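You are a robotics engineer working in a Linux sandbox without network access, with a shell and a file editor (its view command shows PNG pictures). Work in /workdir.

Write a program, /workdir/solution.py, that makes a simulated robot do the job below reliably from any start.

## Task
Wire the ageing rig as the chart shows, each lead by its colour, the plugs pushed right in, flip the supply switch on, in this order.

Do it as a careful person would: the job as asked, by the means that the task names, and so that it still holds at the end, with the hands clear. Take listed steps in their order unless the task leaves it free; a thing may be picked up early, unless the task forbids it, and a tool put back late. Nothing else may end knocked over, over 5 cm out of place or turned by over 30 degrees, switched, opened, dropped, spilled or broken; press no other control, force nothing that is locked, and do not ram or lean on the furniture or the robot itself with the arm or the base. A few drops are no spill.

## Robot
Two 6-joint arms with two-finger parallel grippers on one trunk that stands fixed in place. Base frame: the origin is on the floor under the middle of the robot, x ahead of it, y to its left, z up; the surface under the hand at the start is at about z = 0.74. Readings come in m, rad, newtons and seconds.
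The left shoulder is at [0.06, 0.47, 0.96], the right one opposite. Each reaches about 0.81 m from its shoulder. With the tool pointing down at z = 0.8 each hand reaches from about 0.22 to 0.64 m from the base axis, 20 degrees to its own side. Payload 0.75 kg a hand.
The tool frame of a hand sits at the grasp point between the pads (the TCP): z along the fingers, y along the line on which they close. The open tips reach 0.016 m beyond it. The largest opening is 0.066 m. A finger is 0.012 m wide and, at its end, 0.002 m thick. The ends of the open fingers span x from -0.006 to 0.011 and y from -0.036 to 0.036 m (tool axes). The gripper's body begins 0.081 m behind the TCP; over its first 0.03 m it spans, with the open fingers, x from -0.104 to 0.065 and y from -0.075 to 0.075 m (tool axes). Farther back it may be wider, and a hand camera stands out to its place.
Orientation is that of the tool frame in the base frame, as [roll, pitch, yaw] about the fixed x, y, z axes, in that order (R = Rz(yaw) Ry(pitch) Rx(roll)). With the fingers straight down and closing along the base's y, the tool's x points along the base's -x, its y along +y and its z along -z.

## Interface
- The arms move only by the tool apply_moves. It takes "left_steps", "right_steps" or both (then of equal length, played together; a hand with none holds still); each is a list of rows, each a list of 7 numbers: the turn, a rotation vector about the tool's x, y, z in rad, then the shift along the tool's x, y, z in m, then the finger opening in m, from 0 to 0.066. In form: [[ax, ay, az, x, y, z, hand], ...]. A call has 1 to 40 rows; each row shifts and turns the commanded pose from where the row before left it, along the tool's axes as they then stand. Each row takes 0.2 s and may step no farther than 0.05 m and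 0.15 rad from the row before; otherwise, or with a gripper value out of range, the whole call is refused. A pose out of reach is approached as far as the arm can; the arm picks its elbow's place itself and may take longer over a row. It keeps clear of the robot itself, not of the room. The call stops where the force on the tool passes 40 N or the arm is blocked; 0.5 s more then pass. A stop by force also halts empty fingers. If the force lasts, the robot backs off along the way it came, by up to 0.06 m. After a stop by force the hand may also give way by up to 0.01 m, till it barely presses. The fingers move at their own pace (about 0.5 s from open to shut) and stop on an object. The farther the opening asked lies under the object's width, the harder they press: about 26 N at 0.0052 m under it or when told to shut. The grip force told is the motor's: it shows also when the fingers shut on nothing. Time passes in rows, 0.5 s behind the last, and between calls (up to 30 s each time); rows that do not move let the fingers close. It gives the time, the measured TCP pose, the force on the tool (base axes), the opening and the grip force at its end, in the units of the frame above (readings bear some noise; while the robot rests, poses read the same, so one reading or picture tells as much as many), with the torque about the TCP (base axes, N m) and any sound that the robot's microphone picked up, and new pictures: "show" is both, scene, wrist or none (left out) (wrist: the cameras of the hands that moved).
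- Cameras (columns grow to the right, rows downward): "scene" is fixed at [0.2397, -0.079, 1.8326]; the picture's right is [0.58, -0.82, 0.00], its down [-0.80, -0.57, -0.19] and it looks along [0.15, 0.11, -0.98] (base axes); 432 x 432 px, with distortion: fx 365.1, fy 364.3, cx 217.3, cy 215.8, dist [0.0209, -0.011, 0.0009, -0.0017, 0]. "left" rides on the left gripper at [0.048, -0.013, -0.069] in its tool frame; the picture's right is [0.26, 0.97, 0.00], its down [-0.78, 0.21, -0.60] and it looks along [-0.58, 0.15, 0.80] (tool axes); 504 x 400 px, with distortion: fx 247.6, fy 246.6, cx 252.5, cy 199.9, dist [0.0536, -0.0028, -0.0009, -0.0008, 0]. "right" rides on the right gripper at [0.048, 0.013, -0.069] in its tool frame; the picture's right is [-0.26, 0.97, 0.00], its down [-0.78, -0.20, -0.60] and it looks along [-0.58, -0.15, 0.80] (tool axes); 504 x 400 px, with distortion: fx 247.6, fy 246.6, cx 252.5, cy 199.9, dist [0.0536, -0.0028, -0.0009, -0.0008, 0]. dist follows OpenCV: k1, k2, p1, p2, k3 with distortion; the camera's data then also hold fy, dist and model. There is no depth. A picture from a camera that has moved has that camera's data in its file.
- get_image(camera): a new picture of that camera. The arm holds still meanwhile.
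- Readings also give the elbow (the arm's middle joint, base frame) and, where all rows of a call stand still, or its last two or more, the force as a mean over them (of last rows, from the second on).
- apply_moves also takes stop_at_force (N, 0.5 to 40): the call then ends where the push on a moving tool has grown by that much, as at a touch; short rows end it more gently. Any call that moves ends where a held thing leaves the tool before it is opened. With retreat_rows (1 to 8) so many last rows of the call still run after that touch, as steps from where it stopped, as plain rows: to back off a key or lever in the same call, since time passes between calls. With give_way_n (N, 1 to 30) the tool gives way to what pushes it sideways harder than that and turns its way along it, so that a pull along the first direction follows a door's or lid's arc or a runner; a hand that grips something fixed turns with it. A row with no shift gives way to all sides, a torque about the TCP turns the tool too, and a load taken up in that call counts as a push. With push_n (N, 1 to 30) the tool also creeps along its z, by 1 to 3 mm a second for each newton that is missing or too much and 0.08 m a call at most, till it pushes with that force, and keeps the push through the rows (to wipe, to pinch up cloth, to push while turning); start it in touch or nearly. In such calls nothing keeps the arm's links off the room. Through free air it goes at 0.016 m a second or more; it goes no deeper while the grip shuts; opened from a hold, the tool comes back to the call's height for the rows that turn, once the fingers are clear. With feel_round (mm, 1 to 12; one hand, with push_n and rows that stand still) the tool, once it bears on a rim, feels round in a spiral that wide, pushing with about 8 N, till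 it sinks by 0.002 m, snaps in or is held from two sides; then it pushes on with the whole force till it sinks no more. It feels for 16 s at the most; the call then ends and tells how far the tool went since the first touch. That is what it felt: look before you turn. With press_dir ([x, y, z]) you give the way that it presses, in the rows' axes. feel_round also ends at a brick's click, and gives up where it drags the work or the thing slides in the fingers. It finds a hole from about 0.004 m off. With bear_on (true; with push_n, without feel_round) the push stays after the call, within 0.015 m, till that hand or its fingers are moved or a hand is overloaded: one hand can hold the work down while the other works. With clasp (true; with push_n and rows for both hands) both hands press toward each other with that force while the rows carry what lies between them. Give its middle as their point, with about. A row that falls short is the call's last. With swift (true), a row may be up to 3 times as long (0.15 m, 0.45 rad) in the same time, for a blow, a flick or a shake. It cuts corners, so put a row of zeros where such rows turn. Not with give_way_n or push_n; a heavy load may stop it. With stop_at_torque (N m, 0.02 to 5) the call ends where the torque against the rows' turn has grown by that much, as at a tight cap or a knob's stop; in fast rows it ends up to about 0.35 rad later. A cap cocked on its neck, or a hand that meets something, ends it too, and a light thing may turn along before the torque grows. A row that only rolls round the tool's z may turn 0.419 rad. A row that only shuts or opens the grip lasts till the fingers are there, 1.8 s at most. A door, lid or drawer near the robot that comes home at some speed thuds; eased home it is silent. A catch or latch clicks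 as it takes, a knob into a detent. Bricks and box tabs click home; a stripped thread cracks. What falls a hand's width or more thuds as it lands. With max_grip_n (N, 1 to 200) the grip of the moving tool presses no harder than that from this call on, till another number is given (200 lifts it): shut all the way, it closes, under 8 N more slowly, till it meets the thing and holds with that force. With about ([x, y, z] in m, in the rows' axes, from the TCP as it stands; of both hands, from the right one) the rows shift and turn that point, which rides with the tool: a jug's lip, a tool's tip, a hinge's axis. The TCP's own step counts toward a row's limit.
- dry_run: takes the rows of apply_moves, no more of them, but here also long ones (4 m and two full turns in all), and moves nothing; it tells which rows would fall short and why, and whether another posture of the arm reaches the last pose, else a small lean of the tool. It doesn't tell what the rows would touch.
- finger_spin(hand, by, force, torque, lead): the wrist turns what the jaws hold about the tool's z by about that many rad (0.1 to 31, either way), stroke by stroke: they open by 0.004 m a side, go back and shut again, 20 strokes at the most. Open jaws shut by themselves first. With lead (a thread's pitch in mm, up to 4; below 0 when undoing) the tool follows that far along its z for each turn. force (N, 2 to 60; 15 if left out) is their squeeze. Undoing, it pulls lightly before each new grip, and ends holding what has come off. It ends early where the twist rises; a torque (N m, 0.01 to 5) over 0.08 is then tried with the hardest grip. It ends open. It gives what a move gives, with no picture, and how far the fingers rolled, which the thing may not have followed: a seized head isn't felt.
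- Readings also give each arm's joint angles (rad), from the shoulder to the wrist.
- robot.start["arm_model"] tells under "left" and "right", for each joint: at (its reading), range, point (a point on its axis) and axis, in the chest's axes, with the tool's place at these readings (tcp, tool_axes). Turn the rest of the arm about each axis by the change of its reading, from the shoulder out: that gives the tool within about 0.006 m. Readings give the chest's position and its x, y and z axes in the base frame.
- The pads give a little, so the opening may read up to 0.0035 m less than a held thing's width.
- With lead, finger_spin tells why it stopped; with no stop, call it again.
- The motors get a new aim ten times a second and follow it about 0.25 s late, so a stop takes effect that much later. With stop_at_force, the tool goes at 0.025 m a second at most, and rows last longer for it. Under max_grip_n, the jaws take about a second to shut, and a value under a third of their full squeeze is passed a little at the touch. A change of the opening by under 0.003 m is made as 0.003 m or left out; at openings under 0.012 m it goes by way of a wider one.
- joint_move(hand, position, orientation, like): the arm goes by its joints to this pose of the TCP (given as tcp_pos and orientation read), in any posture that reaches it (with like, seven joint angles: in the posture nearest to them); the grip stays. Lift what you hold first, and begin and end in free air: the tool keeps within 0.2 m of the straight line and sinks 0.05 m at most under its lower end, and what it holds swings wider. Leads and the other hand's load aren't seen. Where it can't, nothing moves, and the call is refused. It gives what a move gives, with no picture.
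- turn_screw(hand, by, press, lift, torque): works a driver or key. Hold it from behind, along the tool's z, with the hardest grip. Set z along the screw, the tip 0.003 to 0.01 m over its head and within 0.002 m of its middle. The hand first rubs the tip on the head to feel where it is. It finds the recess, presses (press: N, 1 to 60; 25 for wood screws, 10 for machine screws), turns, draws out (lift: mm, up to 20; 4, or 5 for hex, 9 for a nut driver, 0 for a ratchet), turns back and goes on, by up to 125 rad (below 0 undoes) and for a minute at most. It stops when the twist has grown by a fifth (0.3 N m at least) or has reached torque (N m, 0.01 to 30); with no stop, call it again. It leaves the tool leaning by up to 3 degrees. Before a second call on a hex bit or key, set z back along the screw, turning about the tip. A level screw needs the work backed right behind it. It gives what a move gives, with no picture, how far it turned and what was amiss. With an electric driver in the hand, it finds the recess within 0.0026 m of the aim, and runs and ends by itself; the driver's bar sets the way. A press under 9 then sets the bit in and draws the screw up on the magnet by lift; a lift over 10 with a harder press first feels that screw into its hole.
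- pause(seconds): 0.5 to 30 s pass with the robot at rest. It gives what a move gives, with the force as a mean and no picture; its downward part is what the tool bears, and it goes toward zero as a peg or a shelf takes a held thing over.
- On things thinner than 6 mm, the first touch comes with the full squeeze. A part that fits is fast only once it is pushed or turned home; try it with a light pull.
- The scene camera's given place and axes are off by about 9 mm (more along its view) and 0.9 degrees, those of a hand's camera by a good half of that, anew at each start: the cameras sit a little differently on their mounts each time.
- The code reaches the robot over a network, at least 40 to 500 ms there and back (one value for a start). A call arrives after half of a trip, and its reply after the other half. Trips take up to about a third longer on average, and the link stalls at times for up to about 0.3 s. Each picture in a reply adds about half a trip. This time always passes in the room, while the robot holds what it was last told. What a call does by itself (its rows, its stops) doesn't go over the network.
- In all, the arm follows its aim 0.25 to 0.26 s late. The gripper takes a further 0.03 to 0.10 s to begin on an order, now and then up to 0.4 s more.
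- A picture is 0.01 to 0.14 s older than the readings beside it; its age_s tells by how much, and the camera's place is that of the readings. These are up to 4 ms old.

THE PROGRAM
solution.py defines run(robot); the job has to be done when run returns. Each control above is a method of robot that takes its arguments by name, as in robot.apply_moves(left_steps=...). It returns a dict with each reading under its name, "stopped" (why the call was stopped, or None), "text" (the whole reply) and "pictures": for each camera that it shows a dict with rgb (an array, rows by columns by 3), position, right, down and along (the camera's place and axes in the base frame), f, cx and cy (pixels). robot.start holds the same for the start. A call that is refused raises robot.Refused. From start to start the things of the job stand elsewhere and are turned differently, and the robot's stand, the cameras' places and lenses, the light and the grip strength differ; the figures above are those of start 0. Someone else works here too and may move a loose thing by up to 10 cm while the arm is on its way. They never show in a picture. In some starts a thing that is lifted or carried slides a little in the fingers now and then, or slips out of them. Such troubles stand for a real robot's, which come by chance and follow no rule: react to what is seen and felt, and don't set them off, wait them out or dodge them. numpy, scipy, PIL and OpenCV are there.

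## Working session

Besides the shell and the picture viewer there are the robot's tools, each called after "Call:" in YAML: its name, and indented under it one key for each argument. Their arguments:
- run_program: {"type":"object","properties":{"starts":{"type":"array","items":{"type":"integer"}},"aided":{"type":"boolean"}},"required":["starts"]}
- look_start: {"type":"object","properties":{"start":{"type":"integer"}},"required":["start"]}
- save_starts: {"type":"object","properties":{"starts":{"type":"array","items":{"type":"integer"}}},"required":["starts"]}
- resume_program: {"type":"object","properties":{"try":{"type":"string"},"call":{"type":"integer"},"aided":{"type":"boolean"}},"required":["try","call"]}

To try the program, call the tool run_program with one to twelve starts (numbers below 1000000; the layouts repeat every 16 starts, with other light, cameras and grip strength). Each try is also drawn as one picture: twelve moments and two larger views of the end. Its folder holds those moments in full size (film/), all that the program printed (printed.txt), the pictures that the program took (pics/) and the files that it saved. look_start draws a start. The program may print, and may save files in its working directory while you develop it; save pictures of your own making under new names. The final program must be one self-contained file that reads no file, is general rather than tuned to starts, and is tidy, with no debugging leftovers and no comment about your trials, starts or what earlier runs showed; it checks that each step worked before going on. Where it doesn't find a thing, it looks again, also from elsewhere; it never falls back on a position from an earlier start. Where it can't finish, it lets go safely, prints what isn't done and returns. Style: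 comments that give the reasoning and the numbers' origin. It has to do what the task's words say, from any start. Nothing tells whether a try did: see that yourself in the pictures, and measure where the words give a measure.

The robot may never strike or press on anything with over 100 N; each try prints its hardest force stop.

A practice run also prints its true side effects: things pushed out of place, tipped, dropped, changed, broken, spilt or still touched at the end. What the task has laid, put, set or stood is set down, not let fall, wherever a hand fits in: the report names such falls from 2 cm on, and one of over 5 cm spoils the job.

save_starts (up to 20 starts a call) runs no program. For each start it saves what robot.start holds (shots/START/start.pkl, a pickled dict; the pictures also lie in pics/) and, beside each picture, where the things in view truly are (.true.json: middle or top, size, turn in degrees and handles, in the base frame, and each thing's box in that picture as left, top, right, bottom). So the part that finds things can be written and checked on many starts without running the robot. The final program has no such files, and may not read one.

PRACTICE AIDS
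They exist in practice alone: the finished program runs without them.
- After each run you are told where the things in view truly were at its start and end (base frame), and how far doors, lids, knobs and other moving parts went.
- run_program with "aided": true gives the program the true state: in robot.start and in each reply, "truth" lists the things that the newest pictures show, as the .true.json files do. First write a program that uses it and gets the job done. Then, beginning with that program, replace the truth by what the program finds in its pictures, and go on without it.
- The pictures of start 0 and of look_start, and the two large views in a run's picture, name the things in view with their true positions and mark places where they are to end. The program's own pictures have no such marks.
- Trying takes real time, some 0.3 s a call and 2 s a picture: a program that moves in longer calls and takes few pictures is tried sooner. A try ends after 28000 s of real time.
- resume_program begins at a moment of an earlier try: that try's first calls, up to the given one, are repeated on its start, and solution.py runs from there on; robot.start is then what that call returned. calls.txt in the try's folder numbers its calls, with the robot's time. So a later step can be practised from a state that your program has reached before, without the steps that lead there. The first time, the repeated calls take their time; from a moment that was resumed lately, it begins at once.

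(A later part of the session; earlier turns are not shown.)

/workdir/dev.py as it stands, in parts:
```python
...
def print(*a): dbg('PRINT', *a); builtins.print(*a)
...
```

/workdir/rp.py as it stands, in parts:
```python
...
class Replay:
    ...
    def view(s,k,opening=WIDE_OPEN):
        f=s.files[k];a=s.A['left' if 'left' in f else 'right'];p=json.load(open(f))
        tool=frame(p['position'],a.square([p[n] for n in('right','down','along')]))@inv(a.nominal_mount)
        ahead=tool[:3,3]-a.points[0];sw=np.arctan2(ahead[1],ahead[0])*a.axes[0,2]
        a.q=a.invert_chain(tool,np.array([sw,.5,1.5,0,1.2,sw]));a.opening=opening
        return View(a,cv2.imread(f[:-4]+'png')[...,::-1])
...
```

Call:
run_program:
  starts: [208,209,210,211,212,213,214,215,216,217,218,219]

```text
start 208: the program ran to its end; ended at 813 s after 474 calls; force stops 0; side effects: none; picture: runs/020_start208/film.png
truly, at the start (base frame, m): white lead middle [0.354, 0.272, 0.743]; white plug middle [0.468, 0.338, 0.746], turned -78.0 degrees; white plug middle [0.479, 0.26, 0.746], turned -77.0 degrees; red lead middle [0.335, -0.207, 0.743]; red plug middle [0.442, -0.137, 0.746], turned -75.0 degrees; red plug middle [0.463, -0.214, 0.746], turned -75.0 degrees; yellow lead middle [0.342, 0.197, 0.744]; yellow plug middle [0.466, 0.214, 0.746], turned -101.0 degrees; yellow plug middle [0.459, 0.143, 0.746], turned -99.0 degrees; blue lead middle [0.264, -0.003, 0.743]; blue plug middle [0.373, 0.065, 0.746], turned -76.0 degrees; blue plug middle [0.393, -0.012, 0.746], turned -76.0 degrees; green lead middle [0.329, -0.349, 0.743]; green plug middle [0.449, -0.303, 0.746], turned -87.0 degrees; green plug middle [0.453, -0.383, 0.746], turned -87.0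 degrees; supply switch middle [0.574, 0.248, 0.818], slid to 0.0 (shut 0.0, open 0.016)
truly, at the end (base frame, m): white lead middle [0.398, 0.17, 0.757]; white plug middle [0.517, 0.24, 0.776], turned -90.0 degrees; white plug middle [0.517, 0.105, 0.776], turned -90.0 degrees; red lead middle [0.421, -0.1, 0.756]; red plug middle [0.516, 0.05, 0.776], turned -86.0 degrees; red plug middle [0.516, -0.247, 0.775], turned -90.0 degrees; yellow lead middle [0.403, -0.091, 0.758]; yellow plug middle [0.516, 0.01, 0.776], turned -93.0 degrees; yellow plug middle [0.516, -0.191, 0.776], turned -90.0 degrees; blue lead middle [0.43, -0.197, 0.758]; blue plug middle [0.517, -0.033, 0.776], turned -89.0 degrees; blue plug middle [0.517, -0.359, 0.776], turned -90.0 degrees; green lead middle [0.407, -0.189, 0.757]; green plug middle [0.517, -0.075, 0.776], turned -89.0 degrees; green plug middle [0.517, -0.303, 0.776], turned -90.0 degrees; supply switch middle [0.574, 0.232, 0.818], slid to 0.016 (shut 0.0, open 0.016)
truly, parts that move: supply switch slides from 0 (shut) to 16 (open) mm: 0 at the start, 0 to 16 on the way, 16 at the end; brown kit box right front ear turns from 90 (shut) to 0 (open) degrees: -0 at the start, -0 to -0 on the way, -0 at the end; brown kit box right side turns from 90 (shut) to 0 (open) degrees: -0 at the start, -0 to -0 on the way, -0 at the end
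All five leads are in as the chart shows, and the supply is on.

start 209: the program ran to its end; ended at 878 s after 500 calls; force stops 0; side effects: none; picture: runs/020_start209/film.png
truly, at the start (base frame, m): white lead middle [0.312, 0.268, 0.743]; white plug middle [0.44, 0.281, 0.746], turned -102.0 degrees; white plug middle [0.422, 0.203, 0.746], turned -102.0 degrees; red lead middle [0.276, -0.213, 0.743]; red plug middle [0.398, -0.173, 0.746], turned -90.0 degrees; red plug middle [0.398, -0.253, 0.746], turned -90.0 degrees; yellow lead middle [0.343, 0.103, 0.743]; yellow plug middle [0.472, 0.097, 0.746], turned -111.0 degrees; yellow plug middle [0.443, 0.022, 0.746], turned -111.0 degrees; blue lead middle [0.27, -0.031, 0.743]; blue plug middle [0.399, -0.027, 0.746], turned -107.0 degrees; blue plug middle [0.376, -0.104, 0.746], turned -107.0 degrees; green lead middle [0.287, -0.35, 0.743]; green plug middle [0.404, -0.297, 0.746], turned -84.0 degrees; green plug middle [0.413, -0.376, 0.746], turned -84.0 degrees; supply switch middle [0.574, 0.248, 0.818], slid to 0.0 (shut 0.0, open 0.016)
truly, at the end (base frame, m): white lead middle [0.398, 0.176, 0.758]; white plug middle [0.517, 0.24, 0.777], turned -91.0 degrees; white plug middle [0.517, 0.105, 0.776], turned -90.0 degrees; red lead middle [0.422, -0.099, 0.755]; red plug middle [0.516, 0.05, 0.776], turned -86.0 degrees; red plug middle [0.517, -0.247, 0.776], turned -90.0 degrees; yellow lead middle [0.403, -0.093, 0.758]; yellow plug middle [0.517, 0.009, 0.775], turned -91.0 degrees; yellow plug middle [0.517, -0.191, 0.777], turned -90.0 degrees; blue lead middle [0.437, -0.187, 0.758]; blue plug middle [0.517, -0.033, 0.776], turned -89.0 degrees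; blue plug middle [0.516, -0.359, 0.777], turned -91.0 degrees; green lead middle [0.407, -0.189, 0.758]; green plug middle [0.516, -0.075, 0.777], turned -90.0 degrees; green plug middle [0.517, -0.303, 0.776], turned -90.0 degrees; supply switch middle [0.574, 0.232, 0.818], slid to 0.016 (shut 0.0, open 0.016)
truly, parts that move: supply switch slides from 0 (shut) to 16 (open) mm: 0 at the start, 0 to 16 on the way, 16 at the end
blue lead to D: the plug isn't in socket D
All five leads are in as the chart shows, and the supply is on.

start 210: the program ran to its end; ended at 957 s after 519 calls; force stops 1, the hardest at 40 N; side effects: none; picture: runs/020_start210/film.png
truly, at the start (base frame, m): white lead middle [0.349, 0.276, 0.743]; white plug middle [0.464, 0.333, 0.746], turned -82.0 degrees; white plug middle [0.475, 0.253, 0.746], turned -82.0 degrees; red lead middle [0.39, -0.162, 0.743]; red plug middle [0.485, -0.067, 0.746], turned -88.0 degrees; red plug middle [0.488, -0.147, 0.746], turned -88.0 degrees; yellow lead middle [0.331, 0.149, 0.743]; yellow plug middle [0.457, 0.126, 0.746], turned -118.0 degrees; yellow plug middle [0.419, 0.056, 0.746], turned -118.0 degrees; blue lead middle [0.265, -0.092, 0.743]; blue plug middle [0.359, -0.004, 0.746], turned -65.0 degrees; blue plug middle [0.393, -0.076, 0.746], turned -65.0 degrees; green lead middle [0.288, -0.22, 0.743]; green plug middle [0.414, -0.197, 0.747], turned -98.0 degrees; green plug middle [0.403, -0.276, 0.746], turned -98.0 degrees; supply switch middle [0.574, 0.248, 0.818], slid to 0.0 (shut 0.0, open 0.016)
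truly, at the end (base frame, m): white lead middle [0.401, 0.179, 0.771]; white plug middle [0.517, 0.105, 0.775], turned -90.0 degrees; white plug middle [0.517, 0.24, 0.776], turned 88.0 degrees; red lead middle [0.426, -0.111, 0.754]; red plug middle [0.516, 0.05, 0.776], turned -86.0 degrees; red plug middle [0.516, -0.247, 0.776], turned -91.0 degrees; yellow lead middle [0.403, -0.093, 0.756]; yellow plug middle [0.516, 0.008, 0.776], turned -86.0 degrees; yellow plug middle [0.517, -0.191, 0.775], turned -91.0 degrees; blue lead middle [0.431, -0.196, 0.758]; blue plug middle [0.517, -0.033, 0.776], turned -89.0 degrees; blue plug middle [0.517, -0.359, 0.776], turned -90.0 degrees; green lead middle [0.407, -0.191, 0.759]; green plug middle [0.517, -0.075, 0.776], turned -89.0 degrees; green plug middle [0.517, -0.303, 0.776], turned -90.0 degrees; supply switch middle [0.574, 0.232, 0.818], slid to 0.016 (shut 0.0, open 0.016)
truly, parts that move: supply switch slides from 0 (shut) to 16 (open) mm: 0 at the start, 0 to 16 on the way, 16 at the end; brown kit box right front ear turns from 90 (shut) to 0 (open) degrees: -0 at the start, -0 to -0 on the way, -0 at the end
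green lead to 4: the plug isn't where it was seen
All five leads are in as the chart shows, and the supply is on.

start 211: the program ran to its end; ended at 830 s after 464 calls; force stops 1, the hardest at 40 N; side effects: none; picture: runs/020_start211/film.png
truly, at the start (base frame, m): white lead middle [0.291, 0.227, 0.743]; white plug middle [0.406, 0.28, 0.746], turned -81.0 degrees; white plug middle [0.418, 0.202, 0.746], turned -84.0 degrees; red lead middle [0.353, -0.087, 0.743]; red plug middle [0.478, -0.057, 0.746], turned -95.0 degrees; red plug middle [0.472, -0.137, 0.746], turned -95.0 degrees; yellow lead middle [0.317, 0.137, 0.744]; yellow plug middle [0.445, 0.146, 0.746], turned -101.0 degrees; yellow plug middle [0.427, 0.07, 0.746], turned -105.0 degrees; blue lead middle [0.301, -0.03, 0.744]; blue plug middle [0.432, -0.021, 0.746], turned -103.0 degrees; blue plug middle [0.408, -0.098, 0.746], turned -103.0 degrees; green lead middle [0.289, -0.347, 0.743]; green plug middle [0.39, -0.268, 0.746], turned -70.0 degrees; green plug middle [0.417, -0.343, 0.746], turned -70.0 degrees; supply switch middle [0.574, 0.248, 0.818], slid to 0.0 (shut 0.0, open 0.016)
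truly, at the end (base frame, m): white lead middle [0.398, 0.177, 0.757]; white plug middle [0.517, 0.24, 0.775], turned -89.0 degrees; white plug middle [0.517, 0.105, 0.776], turned -90.0 degrees; red lead middle [0.422, -0.098, 0.757]; red plug middle [0.517, 0.051, 0.776], turned -90.0 degrees; red plug middle [0.517, -0.247, 0.776], turned -90.0 degrees; yellow lead middle [0.404, -0.092, 0.758]; yellow plug middle [0.517, 0.01, 0.776], turned -93.0 degrees; yellow plug middle [0.517, -0.191, 0.776], turned -89.0 degrees; blue lead middle [0.431, -0.196, 0.757]; blue plug middle [0.517, -0.033, 0.776], turned -89.0 degrees; blue plug middle [0.517, -0.359, 0.776], turned -90.0 degrees; green lead middle [0.407, -0.188, 0.756]; green plug middle [0.516, -0.075, 0.775], turned -90.0 degrees; green plug middle [0.516, -0.303, 0.776], turned -90.0 degrees; supply switch middle [0.574, 0.232, 0.818], slid to 0.016 (shut 0.0, open 0.016)
truly, parts that move: supply switch slides from 0 (shut) to 16 (open) mm: 0 at the start, 0 to 16 on the way, 16 at the end; brown kit box right side turns from 90 (shut) to 0 (open) degrees: -0 at the start, -0 to -0 on the way, -0 at the end
All five leads are in as the chart shows, and the supply is on.

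start 212: the program ran to its end; ended at 765 s after 406 calls; force stops 0; side effects: none; picture: runs/020_start212/film.png
truly, at the start (base frame, m): white lead middle [0.303, 0.245, 0.743]; white plug middle [0.429, 0.271, 0.746], turned -96.0 degrees; white plug middle [0.42, 0.191, 0.746], turned -96.0 degrees; red lead middle [0.311, -0.224, 0.743]; red plug middle [0.413, -0.146, 0.746], turned -71.0 degrees; red plug middle [0.439, -0.222, 0.746], turned -71.0 degrees; yellow lead middle [0.334, 0.065, 0.743]; yellow plug middle [0.45, 0.094, 0.746], turned -85.0 degrees; yellow plug middle [0.457, 0.014, 0.746], turned -85.0 degrees; blue lead middle [0.297, -0.078, 0.743]; blue plug middle [0.393, 0.008, 0.747], turned -66.0 degrees; blue plug middle [0.425, -0.065, 0.746], turned -66.0 degrees; green lead middle [0.286, -0.323, 0.743]; green plug middle [0.409, -0.286, 0.746], turned -92.0 degrees; green plug middle [0.407, -0.366, 0.746], turned -92.0 degrees; supply switch middle [0.574, 0.248, 0.818], slid to 0.0 (shut 0.0, open 0.016)
truly, at the end (base frame, m): white lead middle [0.398, 0.175, 0.757]; white plug middle [0.517, 0.24, 0.776], turned -90.0 degrees; white plug middle [0.517, 0.105, 0.776], turned -90.0 degrees; red lead middle [0.421, -0.101, 0.756]; red plug middle [0.516, 0.05, 0.776], turned -87.0 degrees; red plug middle [0.517, -0.247, 0.776], turned -90.0 degrees; yellow lead middle [0.405, -0.08, 0.758]; yellow plug middle [0.517, 0.009, 0.777], turned -90.0 degrees; yellow plug middle [0.517, -0.191, 0.776], turned -90.0 degrees; blue lead middle [0.431, -0.197, 0.758]; blue plug middle [0.517, -0.033, 0.776], turned -89.0 degrees; blue plug middle [0.516, -0.359, 0.776], turned -90.0 degrees; green lead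 middle [0.407, -0.19, 0.757]; green plug middle [0.517, -0.075, 0.776], turned -89.0 degrees; green plug middle [0.517, -0.303, 0.775], turned -89.0 degrees; supply switch middle [0.574, 0.232, 0.818], slid to 0.016 (shut 0.0, open 0.016)
truly, parts that move: supply switch slides from 0 (shut) to 16 (open) mm: 0 at the start, 0 to 16 on the way, 16 at the end; brown kit box right front ear turns from 90 (shut) to 0 (open) degrees: -0 at the start, -0 to -0 on the way, -0 at the end; brown kit box right side turns from 90 (shut) to 0 (open) degrees: -0 at the start, -0 to -0 on the way, -0 at the end
All five leads are in as the chart shows, and the supply is on.

start 213: the program ran to its end; ended at 695 s after 422 calls; force stops 1, the hardest at 40 N; side effects: none; picture: runs/020_start213/film.png
truly, at the start (base frame, m): white lead middle [0.343, 0.324, 0.743]; white plug middle [0.467, 0.289, 0.746], turned -124.0 degrees; white plug middle [0.422, 0.223, 0.746], turned -124.0 degrees; red lead middle [0.344, -0.242, 0.743]; red plug middle [0.436, -0.152, 0.746], turned -64.0 degrees; red plug middle [0.471, -0.223, 0.746], turned -64.0 degrees; yellow lead middle [0.34, 0.088, 0.743]; yellow plug middle [0.467, 0.106, 0.746], turned -100.0 degrees; yellow plug middle [0.453, 0.027, 0.746], turned -100.0 degrees; blue lead middle [0.344, -0.07, 0.743]; blue plug middle [0.462, -0.018, 0.746], turned -84.0 degrees; blue plug middle [0.47, -0.097, 0.746], turned -84.0 degrees; green lead middle [0.31, -0.364, 0.743]; green plug middle [0.411, -0.284, 0.746], turned -70.0 degrees; green plug middle [0.438, -0.359, 0.746], turned -70.0 degrees; supply switch middle [0.574, 0.248, 0.818], slid to 0.0 (shut 0.0, open 0.016)
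truly, at the end (base frame, m): white lead middle [0.398, 0.17, 0.757]; white plug middle [0.517, 0.24, 0.775], turned -90.0 degrees; white plug middle [0.517, 0.105, 0.776], turned -90.0 degrees; red lead middle [0.422, -0.098, 0.756]; red plug middle [0.517, 0.051, 0.777], turned -91.0 degrees; red plug middle [0.516, -0.247, 0.775], turned -90.0 degrees; yellow lead middle [0.404, -0.092, 0.758]; yellow plug middle [0.517, 0.01, 0.776], turned -92.0 degrees; yellow plug middle [0.517, -0.191, 0.776], turned -90.0 degrees; blue lead middle [0.43, -0.197, 0.758]; blue plug middle [0.517, -0.034, 0.776], turned -88.0 degrees; blue plug middle [0.517, -0.359, 0.776], turned -90.0 degrees; green lead middle [0.407, -0.187, 0.756]; green plug middle [0.517, -0.075, 0.776], turned -90.0 degrees; green plug middle [0.516, -0.303, 0.775], turned -91.0 degrees; supply switch middle [0.574, 0.232, 0.818], slid to 0.016 (shut 0.0, open 0.016)
truly, parts that move: supply switch slides from 0 (shut) to 16 (open) mm: 0 at the start, 0 to 16 on the way, 16 at the end; brown kit box right front ear turns from 90 (shut) to 0 (open) degrees: -0 at the start, -0 to -0 on the way, -0 at the end; brown kit box right back ear turns from 90 (shut) to 0 (open) degrees: 0 at the start, 0 to 0 on the way, 0 at the end; brown kit box right side turns from 90 (shut) to 0 (open) degrees: -0 at the start, -0 to -0 on the way, -0 at the end
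All five leads are in as the chart shows, and the supply is on.

start 214: the program ran to its end; ended at 971 s after 553 calls; force stops 0; side effects: none; picture: runs/020_start214/film.png
truly, at the start (base frame, m): white lead middle [0.358, 0.306, 0.743]; white plug middle [0.487, 0.314, 0.746], turned -105.0 degrees; white plug middle [0.466, 0.236, 0.746], turned -105.0 degrees; red lead middle [0.267, -0.182, 0.744]; red plug middle [0.396, -0.177, 0.747], turned -105.0 degrees; red plug middle [0.373, -0.254, 0.747], turned -105.0 degrees; yellow lead middle [0.288, 0.047, 0.743]; yellow plug middle [0.404, 0.1, 0.746], turned -84.0 degrees; yellow plug middle [0.413, 0.02, 0.746], turned -84.0 degrees; blue lead middle [0.316, -0.123, 0.744]; blue plug middle [0.414, -0.04, 0.746], turned -68.0 degrees; blue plug middle [0.445, -0.114, 0.746], turned -68.0 degrees; green lead middle [0.361, -0.279, 0.743]; green plug middle [0.484, -0.242, 0.746], turned -91.0 degrees; green plug middle [0.482, -0.322, 0.746], turned -91.0 degrees; supply switch middle [0.574, 0.248, 0.818], slid to 0.0 (shut 0.0, open 0.016)
truly, at the end (base frame, m): white lead middle [0.398, 0.17, 0.757]; white plug middle [0.517, 0.24, 0.776], turned -90.0 degrees; white plug middle [0.517, 0.105, 0.776], turned -90.0 degrees; red lead middle [0.421, -0.103, 0.756]; red plug middle [0.516, 0.05, 0.776], turned -86.0 degrees; red plug middle [0.516, -0.247, 0.775], turned -92.0 degrees; yellow lead middle [0.403, -0.093, 0.757]; yellow plug middle [0.517, 0.009, 0.776], turned -91.0 degrees; yellow plug middle [0.516, -0.191, 0.775], turned -90.0 degrees; blue lead middle [0.429, -0.195, 0.757]; blue plug middle [0.516, -0.034, 0.776], turned -86.0 degrees; blue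 plug middle [0.517, -0.359, 0.776], turned -90.0 degrees; green lead middle [0.457, -0.18, 0.76]; green plug middle [0.517, -0.075, 0.776], turned -90.0 degrees; green plug middle [0.517, -0.303, 0.776], turned -91.0 degrees; supply switch middle [0.574, 0.232, 0.818], slid to 0.016 (shut 0.0, open 0.016)
truly, parts that move: supply switch slides from 0 (shut) to 16 (open) mm: 0 at the start, 0 to 16 on the way, 16 at the end; brown kit box right front ear turns from 90 (shut) to 0 (open) degrees: -0 at the start, -0 to -0 on the way, -0 at the end; brown kit box right back ear turns from 90 (shut) to 0 (open) degrees: 0 at the start, 0 to 0 on the way, 0 at the end; brown kit box right side turns from 90 (shut) to 0 (open) degrees: -0 at the start, -0 to -0 on the way, -0 at the end
green lead to 4: the fingers shut to 0.0 mm
green lead to 4: the fingers shut to 0.0 mm
green lead to 4: no part of the cable lies free
green lead to 4: the fingers shut to 0.0 mm
green lead to 4: no part of the cable lies free
green lead to 4: the fingers shut to 0.0 mm
All five leads are in as the chart shows, and the supply is on.

start 215: the program ran to its end; ended at 714 s after 401 calls; force stops 0; side effects: none; picture: runs/020_start215/film.png
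truly, at the start (base frame, m): white lead middle [0.31, 0.088, 0.743]; white plug middle [0.42, 0.158, 0.747], turned -72.0 degrees; white plug middle [0.437, 0.074, 0.746], turned -80.0 degrees; red lead middle [0.265, -0.211, 0.743]; red plug middle [0.367, -0.134, 0.746], turned -71.0 degrees; red plug middle [0.393, -0.209, 0.746], turned -71.0 degrees; yellow lead middle [0.343, 0.087, 0.745]; yellow plug middle [0.472, 0.114, 0.746], turned -99.0 degrees; yellow plug middle [0.456, 0.031, 0.746], turned -92.0 degrees; blue lead middle [0.343, -0.037, 0.743]; blue plug middle [0.471, -0.051, 0.746], turned -114.0 degrees; blue plug middle [0.437, -0.124, 0.746], turned -114.0 degrees; green lead middle [0.345, -0.278, 0.743]; green plug middle [0.481, -0.262, 0.746], turned -118.0 degrees; green plug middle [0.443, -0.332, 0.746], turned -118.0 degrees; supply switch middle [0.574, 0.248, 0.818], slid to 0.0 (shut 0.0, open 0.016)
truly, at the end (base frame, m): white lead middle [0.398, 0.171, 0.758]; white plug middle [0.517, 0.24, 0.777], turned -91.0 degrees; white plug middle [0.517, 0.105, 0.776], turned -90.0 degrees; red lead middle [0.421, -0.1, 0.756]; red plug middle [0.516, 0.05, 0.776], turned -86.0 degrees; red plug middle [0.517, -0.247, 0.776], turned -90.0 degrees; yellow lead middle [0.404, -0.091, 0.758]; yellow plug middle [0.516, 0.01, 0.776], turned -93.0 degrees; yellow plug middle [0.517, -0.191, 0.776], turned -90.0 degrees; blue lead middle [0.43, -0.197, 0.761]; blue plug middle [0.516, -0.033, 0.777], turned -89.0 degrees; blue plug middle [0.517, -0.359, 0.777], turned -90.0 degrees; green lead middle [0.409, -0.203, 0.758]; green plug middle [0.517, -0.075, 0.776], turned -90.0 degrees; green plug middle [0.517, -0.303, 0.776],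 turned -90.0 degrees; supply switch middle [0.574, 0.232, 0.818], slid to 0.016 (shut 0.0, open 0.016)
truly, parts that move: supply switch slides from 0 (shut) to 16 (open) mm: 0 at the start, 0 to 16 on the way, 16 at the end
All five leads are in as the chart shows, and the supply is on.

start 216: the program ran to its end; ended at 782 s after 448 calls; force stops 0; side effects: none; picture: runs/020_start216/film.png
truly, at the start (base frame, m): white lead middle [0.32, 0.144, 0.743]; white plug middle [0.415, 0.23, 0.746], turned -66.0 degrees; white plug middle [0.448, 0.157, 0.746], turned -66.0 degrees; red lead middle [0.286, -0.133, 0.743]; red plug middle [0.425, -0.126, 0.746], turned -99.0 degrees; red plug middle [0.386, -0.16, 0.746], turned -78.0 degrees; yellow lead middle [0.318, 0.103, 0.743]; yellow plug middle [0.447, 0.101, 0.746], turned -109.0 degrees; yellow plug middle [0.42, 0.025, 0.746], turned -109.0 degrees; blue lead middle [0.357, -0.018, 0.743]; blue plug middle [0.486, -0.023, 0.746], turned -110.0 degrees; blue plug middle [0.458, -0.098, 0.746], turned -112.0 degrees; green lead middle [0.265, -0.271, 0.743]; green plug middle [0.39, -0.3, 0.746], turned -121.0 degrees; green plug middle [0.349, -0.369, 0.746], turned -121.0 degrees; supply switch middle [0.574, 0.248, 0.818], slid to 0.0 (shut 0.0, open 0.016)
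truly, at the end (base frame, m): white lead middle [0.454, 0.102, 0.77]; white plug middle [0.517, 0.24, 0.776], turned -89.0 degrees; white plug middle [0.517, 0.105, 0.777], turned -90.0 degrees; red lead middle [0.422, -0.099, 0.755]; red plug middle [0.517, 0.051, 0.775], turned -88.0 degrees; red plug middle [0.516, -0.247, 0.775], turned -90.0 degrees; yellow lead middle [0.405, -0.091, 0.757]; yellow plug middle [0.517, 0.009, 0.776], turned -92.0 degrees; yellow plug middle [0.517, -0.191, 0.776], turned -90.0 degrees; blue lead middle [0.431, -0.196, 0.758]; blue plug middle [0.517, -0.033, 0.776], turned -89.0 degrees; blue plug middle [0.517, -0.359, 0.776], turned -90.0 degrees; green lead middle [0.407, -0.189, 0.757]; green plug middle [0.517, -0.075, 0.775], turned -89.0 degrees; green plug middle [0.517, -0.303, 0.776], turned -90.0 degrees; supply switch middle [0.574, 0.232, 0.818], slid to 0.016 (shut 0.0, open 0.016)
truly, parts that move: supply switch slides from 0 (shut) to 16 (open) mm: 0 at the start, 0 to 16 on the way, 16 at the end; brown kit box right front ear turns from 90 (shut) to 0 (open) degrees: -0 at the start, -0 to -0 on the way, -0 at the end; brown kit box right side turns from 90 (shut) to 0 (open) degrees: -0 at the start, -0 to -0 on the way, -0 at the end; brown kit box right back ear turns from 90 (shut) to 0 (open) degrees: 0 at the start, 0 to 0 on the way, 0 at the end; brown kit box wall top turns from 90 (shut) to 0 (open) degrees: -0 at the start, -0 to -0 on the way, -0 at the end
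All five leads are in as the chart shows, and the supply is on.

start 217: the program ran to its end; ended at 805 s after 449 calls; force stops 0; side effects: none; picture: runs/020_start217/film.png
truly, at the start (base frame, m): white lead middle [0.297, 0.273, 0.743]; white plug middle [0.425, 0.261, 0.746], turned -114.0 degrees; white plug middle [0.393, 0.187, 0.746], turned -114.0 degrees; red lead middle [0.358, -0.231, 0.743]; red plug middle [0.471, -0.17, 0.746], turned -79.0 degrees; red plug middle [0.485, -0.248, 0.746], turned -79.0 degrees; yellow lead middle [0.302, 0.006, 0.744]; yellow plug middle [0.39, 0.098, 0.746], turned -62.0 degrees; yellow plug middle [0.43, 0.028, 0.746], turned -64.0 degrees; blue lead middle [0.27, -0.045, 0.743]; blue plug middle [0.398, -0.037, 0.747], turned -105.0 degrees; blue plug middle [0.378, -0.114, 0.746], turned -105.0 degrees; green lead middle [0.31, -0.382, 0.743]; green plug middle [0.399, -0.289, 0.746], turned -62.0 degrees; green plug middle [0.437, -0.36, 0.746], turned -62.0 degrees; supply switch middle [0.574, 0.248, 0.818], slid to 0.0 (shut 0.0, open 0.016)
truly, at the end (base frame, m): white lead middle [0.398, 0.175, 0.757]; white plug middle [0.517, 0.24, 0.776], turned -90.0 degrees; white plug middle [0.517, 0.105, 0.776], turned -90.0 degrees; red lead middle [0.434, -0.113, 0.76]; red plug middle [0.517, 0.05, 0.776], turned -88.0 degrees; red plug middle [0.516, -0.247, 0.775], turned -90.0 degrees; yellow lead middle [0.431, -0.107, 0.762]; yellow plug middle [0.517, 0.009, 0.776], turned -91.0 degrees; yellow plug middle [0.516, -0.191, 0.775], turned -91.0 degrees; blue lead middle [0.433, -0.199, 0.758]; blue plug middle [0.517, -0.033, 0.776], turned -90.0 degrees; blue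 plug middle [0.516, -0.359, 0.776], turned -91.0 degrees; green lead middle [0.41, -0.2, 0.759]; green plug middle [0.517, -0.075, 0.776], turned -90.0 degrees; green plug middle [0.517, -0.303, 0.775], turned -90.0 degrees; supply switch middle [0.574, 0.232, 0.818], slid to 0.016 (shut 0.0, open 0.016)
truly, parts that move: supply switch slides from 0 (shut) to 16 (open) mm: 0 at the start, 0 to 16 on the way, 16 at the end
All five leads are in as the chart shows, and the supply is on.

start 218: the program ran to its end; ended at 801 s after 467 calls; force stops 0; side effects: none; picture: runs/020_start218/film.png
truly, at the start (base frame, m): white lead middle [0.288, 0.175, 0.743]; white plug middle [0.387, 0.257, 0.746], turned -68.0 degrees; white plug middle [0.416, 0.183, 0.746], turned -68.0 degrees; red lead middle [0.318, -0.242, 0.743]; red plug middle [0.419, -0.162, 0.746], turned -70.0 degrees; red plug middle [0.447, -0.238, 0.746], turned -70.0 degrees; yellow lead middle [0.307, 0.02, 0.744]; yellow plug middle [0.415, 0.1, 0.746], turned -66.0 degrees; yellow plug middle [0.429, 0.022, 0.746], turned -68.0 degrees; blue lead middle [0.283, -0.071, 0.744]; blue plug middle [0.397, -0.04, 0.747], turned -101.0 degrees; blue plug middle [0.412, -0.118, 0.746], turned -95.0 degrees; green lead middle [0.297, -0.383, 0.743]; green plug middle [0.413, -0.327, 0.746], turned -83.0 degrees; green plug middle [0.423, -0.407, 0.746], turned -83.0 degrees; supply switch middle [0.574, 0.248, 0.818], slid to 0.0 (shut 0.0, open 0.016)
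truly, at the end (base frame, m): white lead middle [0.398, 0.169, 0.755]; white plug middle [0.516, 0.24, 0.775], turned -90.0 degrees; white plug middle [0.517, 0.105, 0.775], turned -90.0 degrees; red lead middle [0.43, -0.109, 0.759]; red plug middle [0.517, 0.05, 0.776], turned -88.0 degrees; red plug middle [0.517, -0.247, 0.776], turned -90.0 degrees; yellow lead middle [0.43, -0.105, 0.76]; yellow plug middle [0.517, -0.191, 0.776], turned -90.0 degrees; yellow plug middle [0.516, 0.008, 0.777], turned -89.0 degrees; blue lead middle [0.431, -0.193, 0.757]; blue plug middle [0.517, -0.033, 0.776], turned -89.0 degrees; blue plug middle [0.516, -0.359, 0.776], turned -91.0 degrees; green lead middle [0.407, -0.189, 0.757]; green plug middle [0.517, -0.075, 0.776], turned -90.0 degrees; green plug middle [0.517, -0.303, 0.776], turned -90.0 degrees; supply switch middle [0.574, 0.232, 0.818], slid to 0.016 (shut 0.0, open 0.016)
truly, parts that move: supply switch slides from 0 (shut) to 16 (open) mm: 0 at the start, 0 to 16 on the way, 16 at the end
yellow lead to 2: a move fell short (out of reach)
All five leads are in as the chart shows, and the supply is on.

start 219: the program ran to its end; ended at 806 s after 406 calls; force stops 0; side effects: none; picture: runs/020_start219/film.png
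truly, at the start (base frame, m): white lead middle [0.28, 0.216, 0.743]; white plug middle [0.406, 0.244, 0.746], turned -95.0 degrees; white plug middle [0.398, 0.165, 0.746], turned -95.0 degrees; red lead middle [0.268, -0.156, 0.744]; red plug middle [0.394, -0.135, 0.746], turned -97.0 degrees; red plug middle [0.383, -0.214, 0.746], turned -99.0 degrees; yellow lead middle [0.309, 0.05, 0.743]; yellow plug middle [0.422, 0.111, 0.746], turned -80.0 degrees; yellow plug middle [0.436, 0.032, 0.746], turned -80.0 degrees; blue lead middle [0.346, -0.132, 0.743]; blue plug middle [0.463, -0.076, 0.746], turned -83.0 degrees; blue plug middle [0.473, -0.156, 0.746], turned -83.0 degrees; green lead middle [0.305, -0.386, 0.743]; green plug middle [0.4, -0.299, 0.746], turned -66.0 degrees; green plug middle [0.433, -0.372, 0.746], turned -66.0 degrees; supply switch middle [0.574, 0.248, 0.818], slid to 0.0 (shut 0.0, open 0.016)
truly, at the end (base frame, m): white lead middle [0.398, 0.175, 0.757]; white plug middle [0.517, 0.24, 0.776], turned -90.0 degrees; white plug middle [0.517, 0.105, 0.775], turned -90.0 degrees; red lead middle [0.421, -0.1, 0.756]; red plug middle [0.516, 0.05, 0.776], turned -86.0 degrees; red plug middle [0.517, -0.247, 0.776], turned -90.0 degrees; yellow lead middle [0.404, -0.092, 0.758]; yellow plug middle [0.516, 0.01, 0.776], turned -94.0 degrees; yellow plug middle [0.517, -0.191, 0.776], turned -90.0 degrees; blue lead middle [0.431, -0.196, 0.757]; blue plug middle [0.517, -0.033, 0.776], turned -90.0 degrees; blue plug middle [0.517, -0.359, 0.775], turned -90.0 degrees; green lead middle [0.407, -0.189, 0.756]; green plug middle [0.517, -0.075, 0.776], turned -90.0 degrees; green plug middle [0.517, -0.303, 0.775], turned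 -90.0 degrees; supply switch middle [0.574, 0.232, 0.818], slid to 0.016 (shut 0.0, open 0.016)
truly, parts that move: supply switch slides from 0 (shut) to 16 (open) mm: 0 at the start, 0 to 16 on the way, 16 at the end; brown kit box right back ear turns from 90 (shut) to 0 (open) degrees: 0 at the start, 0 to 0 on the way, 0 at the end; brown kit box right front ear turns from 90 (shut) to 0 (open) degrees: -0 at the start, -0 to -0 on the way, -0 at the end
All five leads are in as the chart shows, and the supply is on.
```

```bash
cd /workdir && ls runs/020_start214 && head -3 runs/020_start214/calls.txt | cut -c1-250; grep -h -i -c -E 'thud|pop|left the' runs/020*/calls.txt | xargs; cat > e24.py <<'E'
"""e24.py RUN: list the low pictures (take/hold/standing) of a try without log"""
from rp import *
R=Replay(sys.argv[1]);o=[]
for k in R.files:
    h=R.view(k).hand
    if k>31 and h[2,3]<.075: o.append("%d%s:%.0f,%.0f"%(k,'h' if h[2,3]<.058 else 't',h[0,3]*1e3,h[1,3]*1e3))
print(*o)
E
python e24.py 020_start214; python e24.py 020_start209; python e24.py 020_start218
```

```text
calls.txt
film
film.png
pics
printed.txt
solution.py
1 2.2 s apply_moves
2 4.0 s apply_moves
3 7.1 s apply_moves
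0 0 0 0 0 0 0 0 0 0 0 0Traceback (most recent call last):
  File "/workdir/e24.py", line 3, in <module>
    R=Replay(sys.argv[1]);o=[]
  File "/workdir/rp.py", line 6, in __init__
    s.run=run;s.job=Job(Fake(shot(int(run.split('start')[1]))));s.job.chart=CH
                             ~~~~^^^^^^^^^^^^^^^^^^^^^^^^^^^^
  File "/workdir/off.py", line 14, in shot
    def shot(n): return pickle.load(open(f'shots/{n}/start.pkl','rb'))
                                    ~~~~^^^^^^^^^^^^^^^^^^^^^^^^^^^^^
FileNotFoundError: [Errno 2] No such file or directory: 'shots/214/start.pkl'
Traceback (most recent call last):
  File "/workdir/e24.py", line 3, in <module>
    R=Replay(sys.argv[1]);o=[]
  File "/workdir/rp.py", line 6, in __init__
    s.run=run;s.job=Job(Fake(shot(int(run.split('start')[1]))));s.job.chart=CH
                             ~~~~^^^^^^^^^^^^^^^^^^^^^^^^^^^^
  File "/workdir/off.py", line 14, in shot
    def shot(n): return pickle.load(open(f'shots/{n}/start.pkl','rb'))
                                    ~~~~^^^^^^^^^^^^^^^^^^^^^^^^^^^^^
FileNotFoundError: [Errno 2] No such file or directory: 'shots/209/start.pkl'
Traceback (most recent call last):
  File "/workdir/e24.py", line 3, in <module>
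    R=Replay(sys.argv[1]);o=[]
  File "/workdir/rp.py", line 6, in __init__
    s.run=run;s.job=Job(Fake(shot(int(run.split('start')[1]))));s.job.chart=CH
                             ~~~~^^^^^^^^^^^^^^^^^^^^^^^^^^^^
  File "/workdir/off.py", line 14, in shot
    def shot(n): return pickle.load(open(f'shots/{n}/start.pkl','rb'))
                                    ~~~~^^^^^^^^^^^^^^^^^^^^^^^^^^^^^
FileNotFoundError: [Errno 2] No such file or directory: 'shots/218/start.pkl'
```

View /workdir/runs/020_start214/film.png

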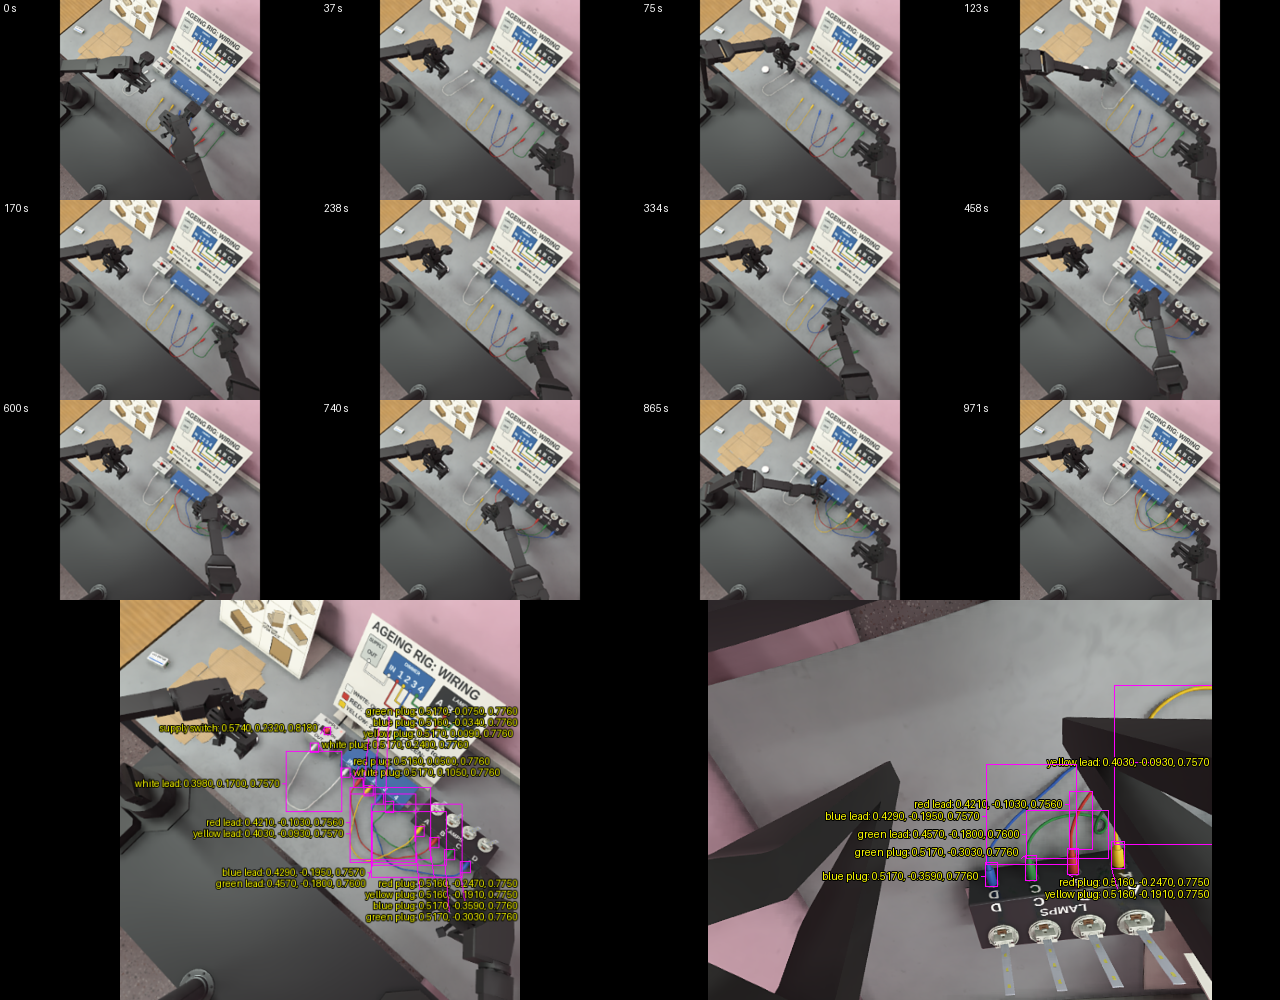

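```bash
cd /workdir && cmp solution.py final_020.py && echo same && wc -l solution.py && ls && sed -n 1,140p solution.py
```

```text
same
1605 solution.py
__pycache__
base.py
brief.py
build.sh
c1.pkl
c1.py
c2.pkl
c2.py
c3.py
c4.py
c5.py
c6.py
c7.py
cand.pkl
d1.py
d10.py
d11.py
d12.py
d13.py
d14.py
d15.py
d16.py
d17.py
d18.py
d19.py
d2.py
d20.py
d21.py
d22.py
d23.py
d24.py
d25.py
d26.py
d27.py
d3.py
d4.py
d5.py
d6.py
d7.py
d8.py
d9.py
dev.py
e1.py
e10.py
e11.py
e12.py
e13.py
e14.py
e15.py
e16.py
e17.py
e18.py
e19.py
e2.py
e20.py
e21.py
e22.py
e23.py
e24.py
e3.py
e4.py
e5.py
e6.py
e7.py
e8.py
e9.py
ed.py
f1.py
f10.py
f11.py
f12.py
f13.py
f14.py
f15.py
f2.py
f3.py
f4.py
f5.py
f6.py
f7.py
f8.py
f9.py
final_013.py
final_020.py
fitset.pkl
fn.sh
geo.py
hold10.pkl
hold9.pkl
holdall.pkl
kin_.py
lay.py
m1.py
mk_sv.py
mkres.py
mont.py
o1.txt
o2.txt
obs.pkl
off.py
out.txt
pics
pp.py
ps.py
rp.py
runs
seq.py
shots
solution.py
src
src_009
src_010
src_012
src_013
src_016
src_017
src_017b
src_018
src_019
src_020
stand.pkl
start0
sv1.pkl
sv2.pkl
t1.py
t2.py
t3.py
tl.py
tl2.py
v
"""Wire the ageing rig as its chart shows, then switch its supply on.

The motors' readings are millimetres and degrees off, while a socket takes a pin only within
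about 2 mm. So each arm first finds the rig's labelled sockets and calibrates itself on them.
All later work is done in the rig's frame: the origin lies on the table under socket IN,
x points into the sockets, y to the left and z up. Lengths are in m, angles in rad unless
they are called degrees.
"""
import functools
import itertools
from collections import Counter

import cv2
import numpy as np
from numpy.linalg import inv, norm
from scipy.sparse.csgraph import dijkstra
from scipy.spatial.transform import Rotation

MM = 1e-3
X, Y, Z = np.eye(3)

# From the robot's description.
TABLE_HEIGHT = 0.74
WIDE_OPEN = 0.066
TURNING_JOINTS = [0, 1, 3, 4, 5, 6]  # the third of the seven readings is always zero

# Measured on the arm, from the shoulder out: how far friction makes each joint trail its
# aim when it turns forth or back, and its stiffness in N m / rad.
LAG_FORTH = np.array([1.5, 7, 9, 2, 3, 3]) * 1e-3
LAG_BACK = np.array([-2.5, -22, -6, -2, -3, -3]) * 1e-3
STIFFNESS = np.array([73, 250, 300, 57, 105, 20])
# The corners of a shut finger in the tool frame, measured in the hand camera's pictures.
# The heel is the lowest point of a hand that tilts.
FINGER = MM * np.array([[8, 0, 16], [-2, 0, 16], [8, 2, 16], [-2, 2, 16],
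                        [31, 0, -52], [-16, 0, -52], [31, 27, -52], [-16, 27, -52]])
FINGER_HEEL = FINGER[0]

# The rig's own dimensions, measured in pictures: each socket's place along the front, and
# the width and height of the label that stands 22 mm above it (mm).
RIG = {"OUT": (135, 34, 11.5), "IN": (0, 18.5, 15),
       "1": (-54, 10, 15), "2": (-96, 10.5, 15), "3": (-138, 11, 15), "4": (-180, 11.5, 15),
       "A": (-296, 14.5, 15), "B": (-352, 13.5, 15), "C": (-408, 14.5, 15), "D": (-464, 13.5, 15)}
SOCKET_HEIGHT = 36 * MM
SOCKETS = {name: np.array([0, size[0] * MM, SOCKET_HEIGHT]) for name, size in RIG.items()}


class Stuck(Exception):
    """A step that the job depends on cannot be done."""


# ---------------------------------------------------------------- geometry

def frame(at, axes=np.eye(3)):
    """The 4 x 4 pose with this origin and these axes (also for stacks of them)."""
    pose = np.zeros(np.shape(at)[:-1] + (4, 4))
    pose[..., :3, :3], pose[..., :3, 3], pose[..., 3, 3] = axes, at, 1
    return pose


def twist(step):
    """The pose given by a shift and a rotation vector."""
    step = np.asarray(step, float)
    axes = Rotation.from_rotvec(step[..., 3:].reshape(-1, 3)).as_matrix()
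    return frame(step[..., :3], axes.reshape(step.shape[:-1] + (3, 3)))


def gap(a, b):
    """Shift and rotation vector that take pose a to pose b, in the outer axes."""
    return np.r_[b[:3, 3] - a[:3, 3], Rotation.from_matrix(b[:3, :3] @ a[:3, :3].T).as_rotvec()]


def apart(a, b):
    return norm((a - b)[:3, 3])


def shifted(pose, shift, turn=(0, 0, 0)):
    return frame(pose[:3, 3] + shift, Rotation.from_rotvec(turn).as_matrix() @ pose[:3, :3])


def carry(pose, points):
    return points @ pose[:3, :3].T + pose[:3, 3]


def heading(degrees):
    return np.array([np.cos(np.radians(degrees)), np.sin(np.radians(degrees)), 0])


def posture(at, yaw=0, tilt=0, roll=0):
    """A hand's pose, in degrees from fingers-down: tilt points the fingers forward."""
    turn = Rotation.from_euler("ZXY", [yaw, roll, -tilt], degrees=True).as_matrix()
    return frame(at, turn @ np.diag([-1.0, 1, -1]))


def between(a, b, step, turn=0.12):
    """Evenly spaced poses after a, up to b."""
    way = gap(a, b)
    count = int(max(norm(way[:3]) / step, norm(way[3:]) / turn)) + 1
    return [shifted(a, way[:3] * k / count, way[3:] * k / count) for k in range(1, count + 1)]


def grid(corner, across, down, columns, rows):
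    """The points of a flat raster in space, to rectify a picture on."""
    return corner + np.arange(columns)[:, None] * across + np.arange(rows)[:, None, None] * down


def block(*ranges):
    """The corners of a block, from its ranges in mm along x, y and z."""
    return MM * np.array(list(itertools.product(*ranges)))


def grown(mask, margin):
    return cv2.dilate(mask.astype(np.uint8), np.ones((2 * margin + 1,) * 2, np.uint8)) > 0


def robust_fit(misfit, x, rounds):
    """Gauss-Newton that discounts outliers. Both x and the misfits count in standard
    deviations, so a unit prior pulls x to zero. misfit takes a stack of candidates."""
    probes = np.vstack([np.zeros(len(x)), 1e-4 * np.eye(len(x))])
    for _ in range(rounds):
        values = misfit(x + probes)
        error, slope = values[0], (values[1:] - values[0]) / 1e-4
        weighted = slope / (1 + (error / max(2.5, 3 * np.median(abs(error)))) ** 2)
        x = x - np.linalg.solve(weighted @ slope.T + np.eye(len(x)), weighted @ error + x)
    return x


# ---------------------------------------------------------------- arms and cameras

class Arm:
    """One arm: its calibrated kinematics, its camera and its moves in the rig's frame."""

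    # Standard deviations of the calibration's unknowns, from the errors that the robot's
    # description names: joint zeros, the rig's pose, the hand's and the camera's seat.
    SPREAD = np.array([0.02, 0.02, 0.02, 0.05, 0.05, 0.06,
                       0.05, 0.05, 0.004, 0.005, 0.005, 0.1,
                       0.001, 0.001, 0.001, 0.005, 0.005, 0.005,
                       0.005, 0.005, 0.007, 0.01, 0.01, 0.01])

    def __init__(self, robot, side):
        self.robot, self.side = robot, side
```

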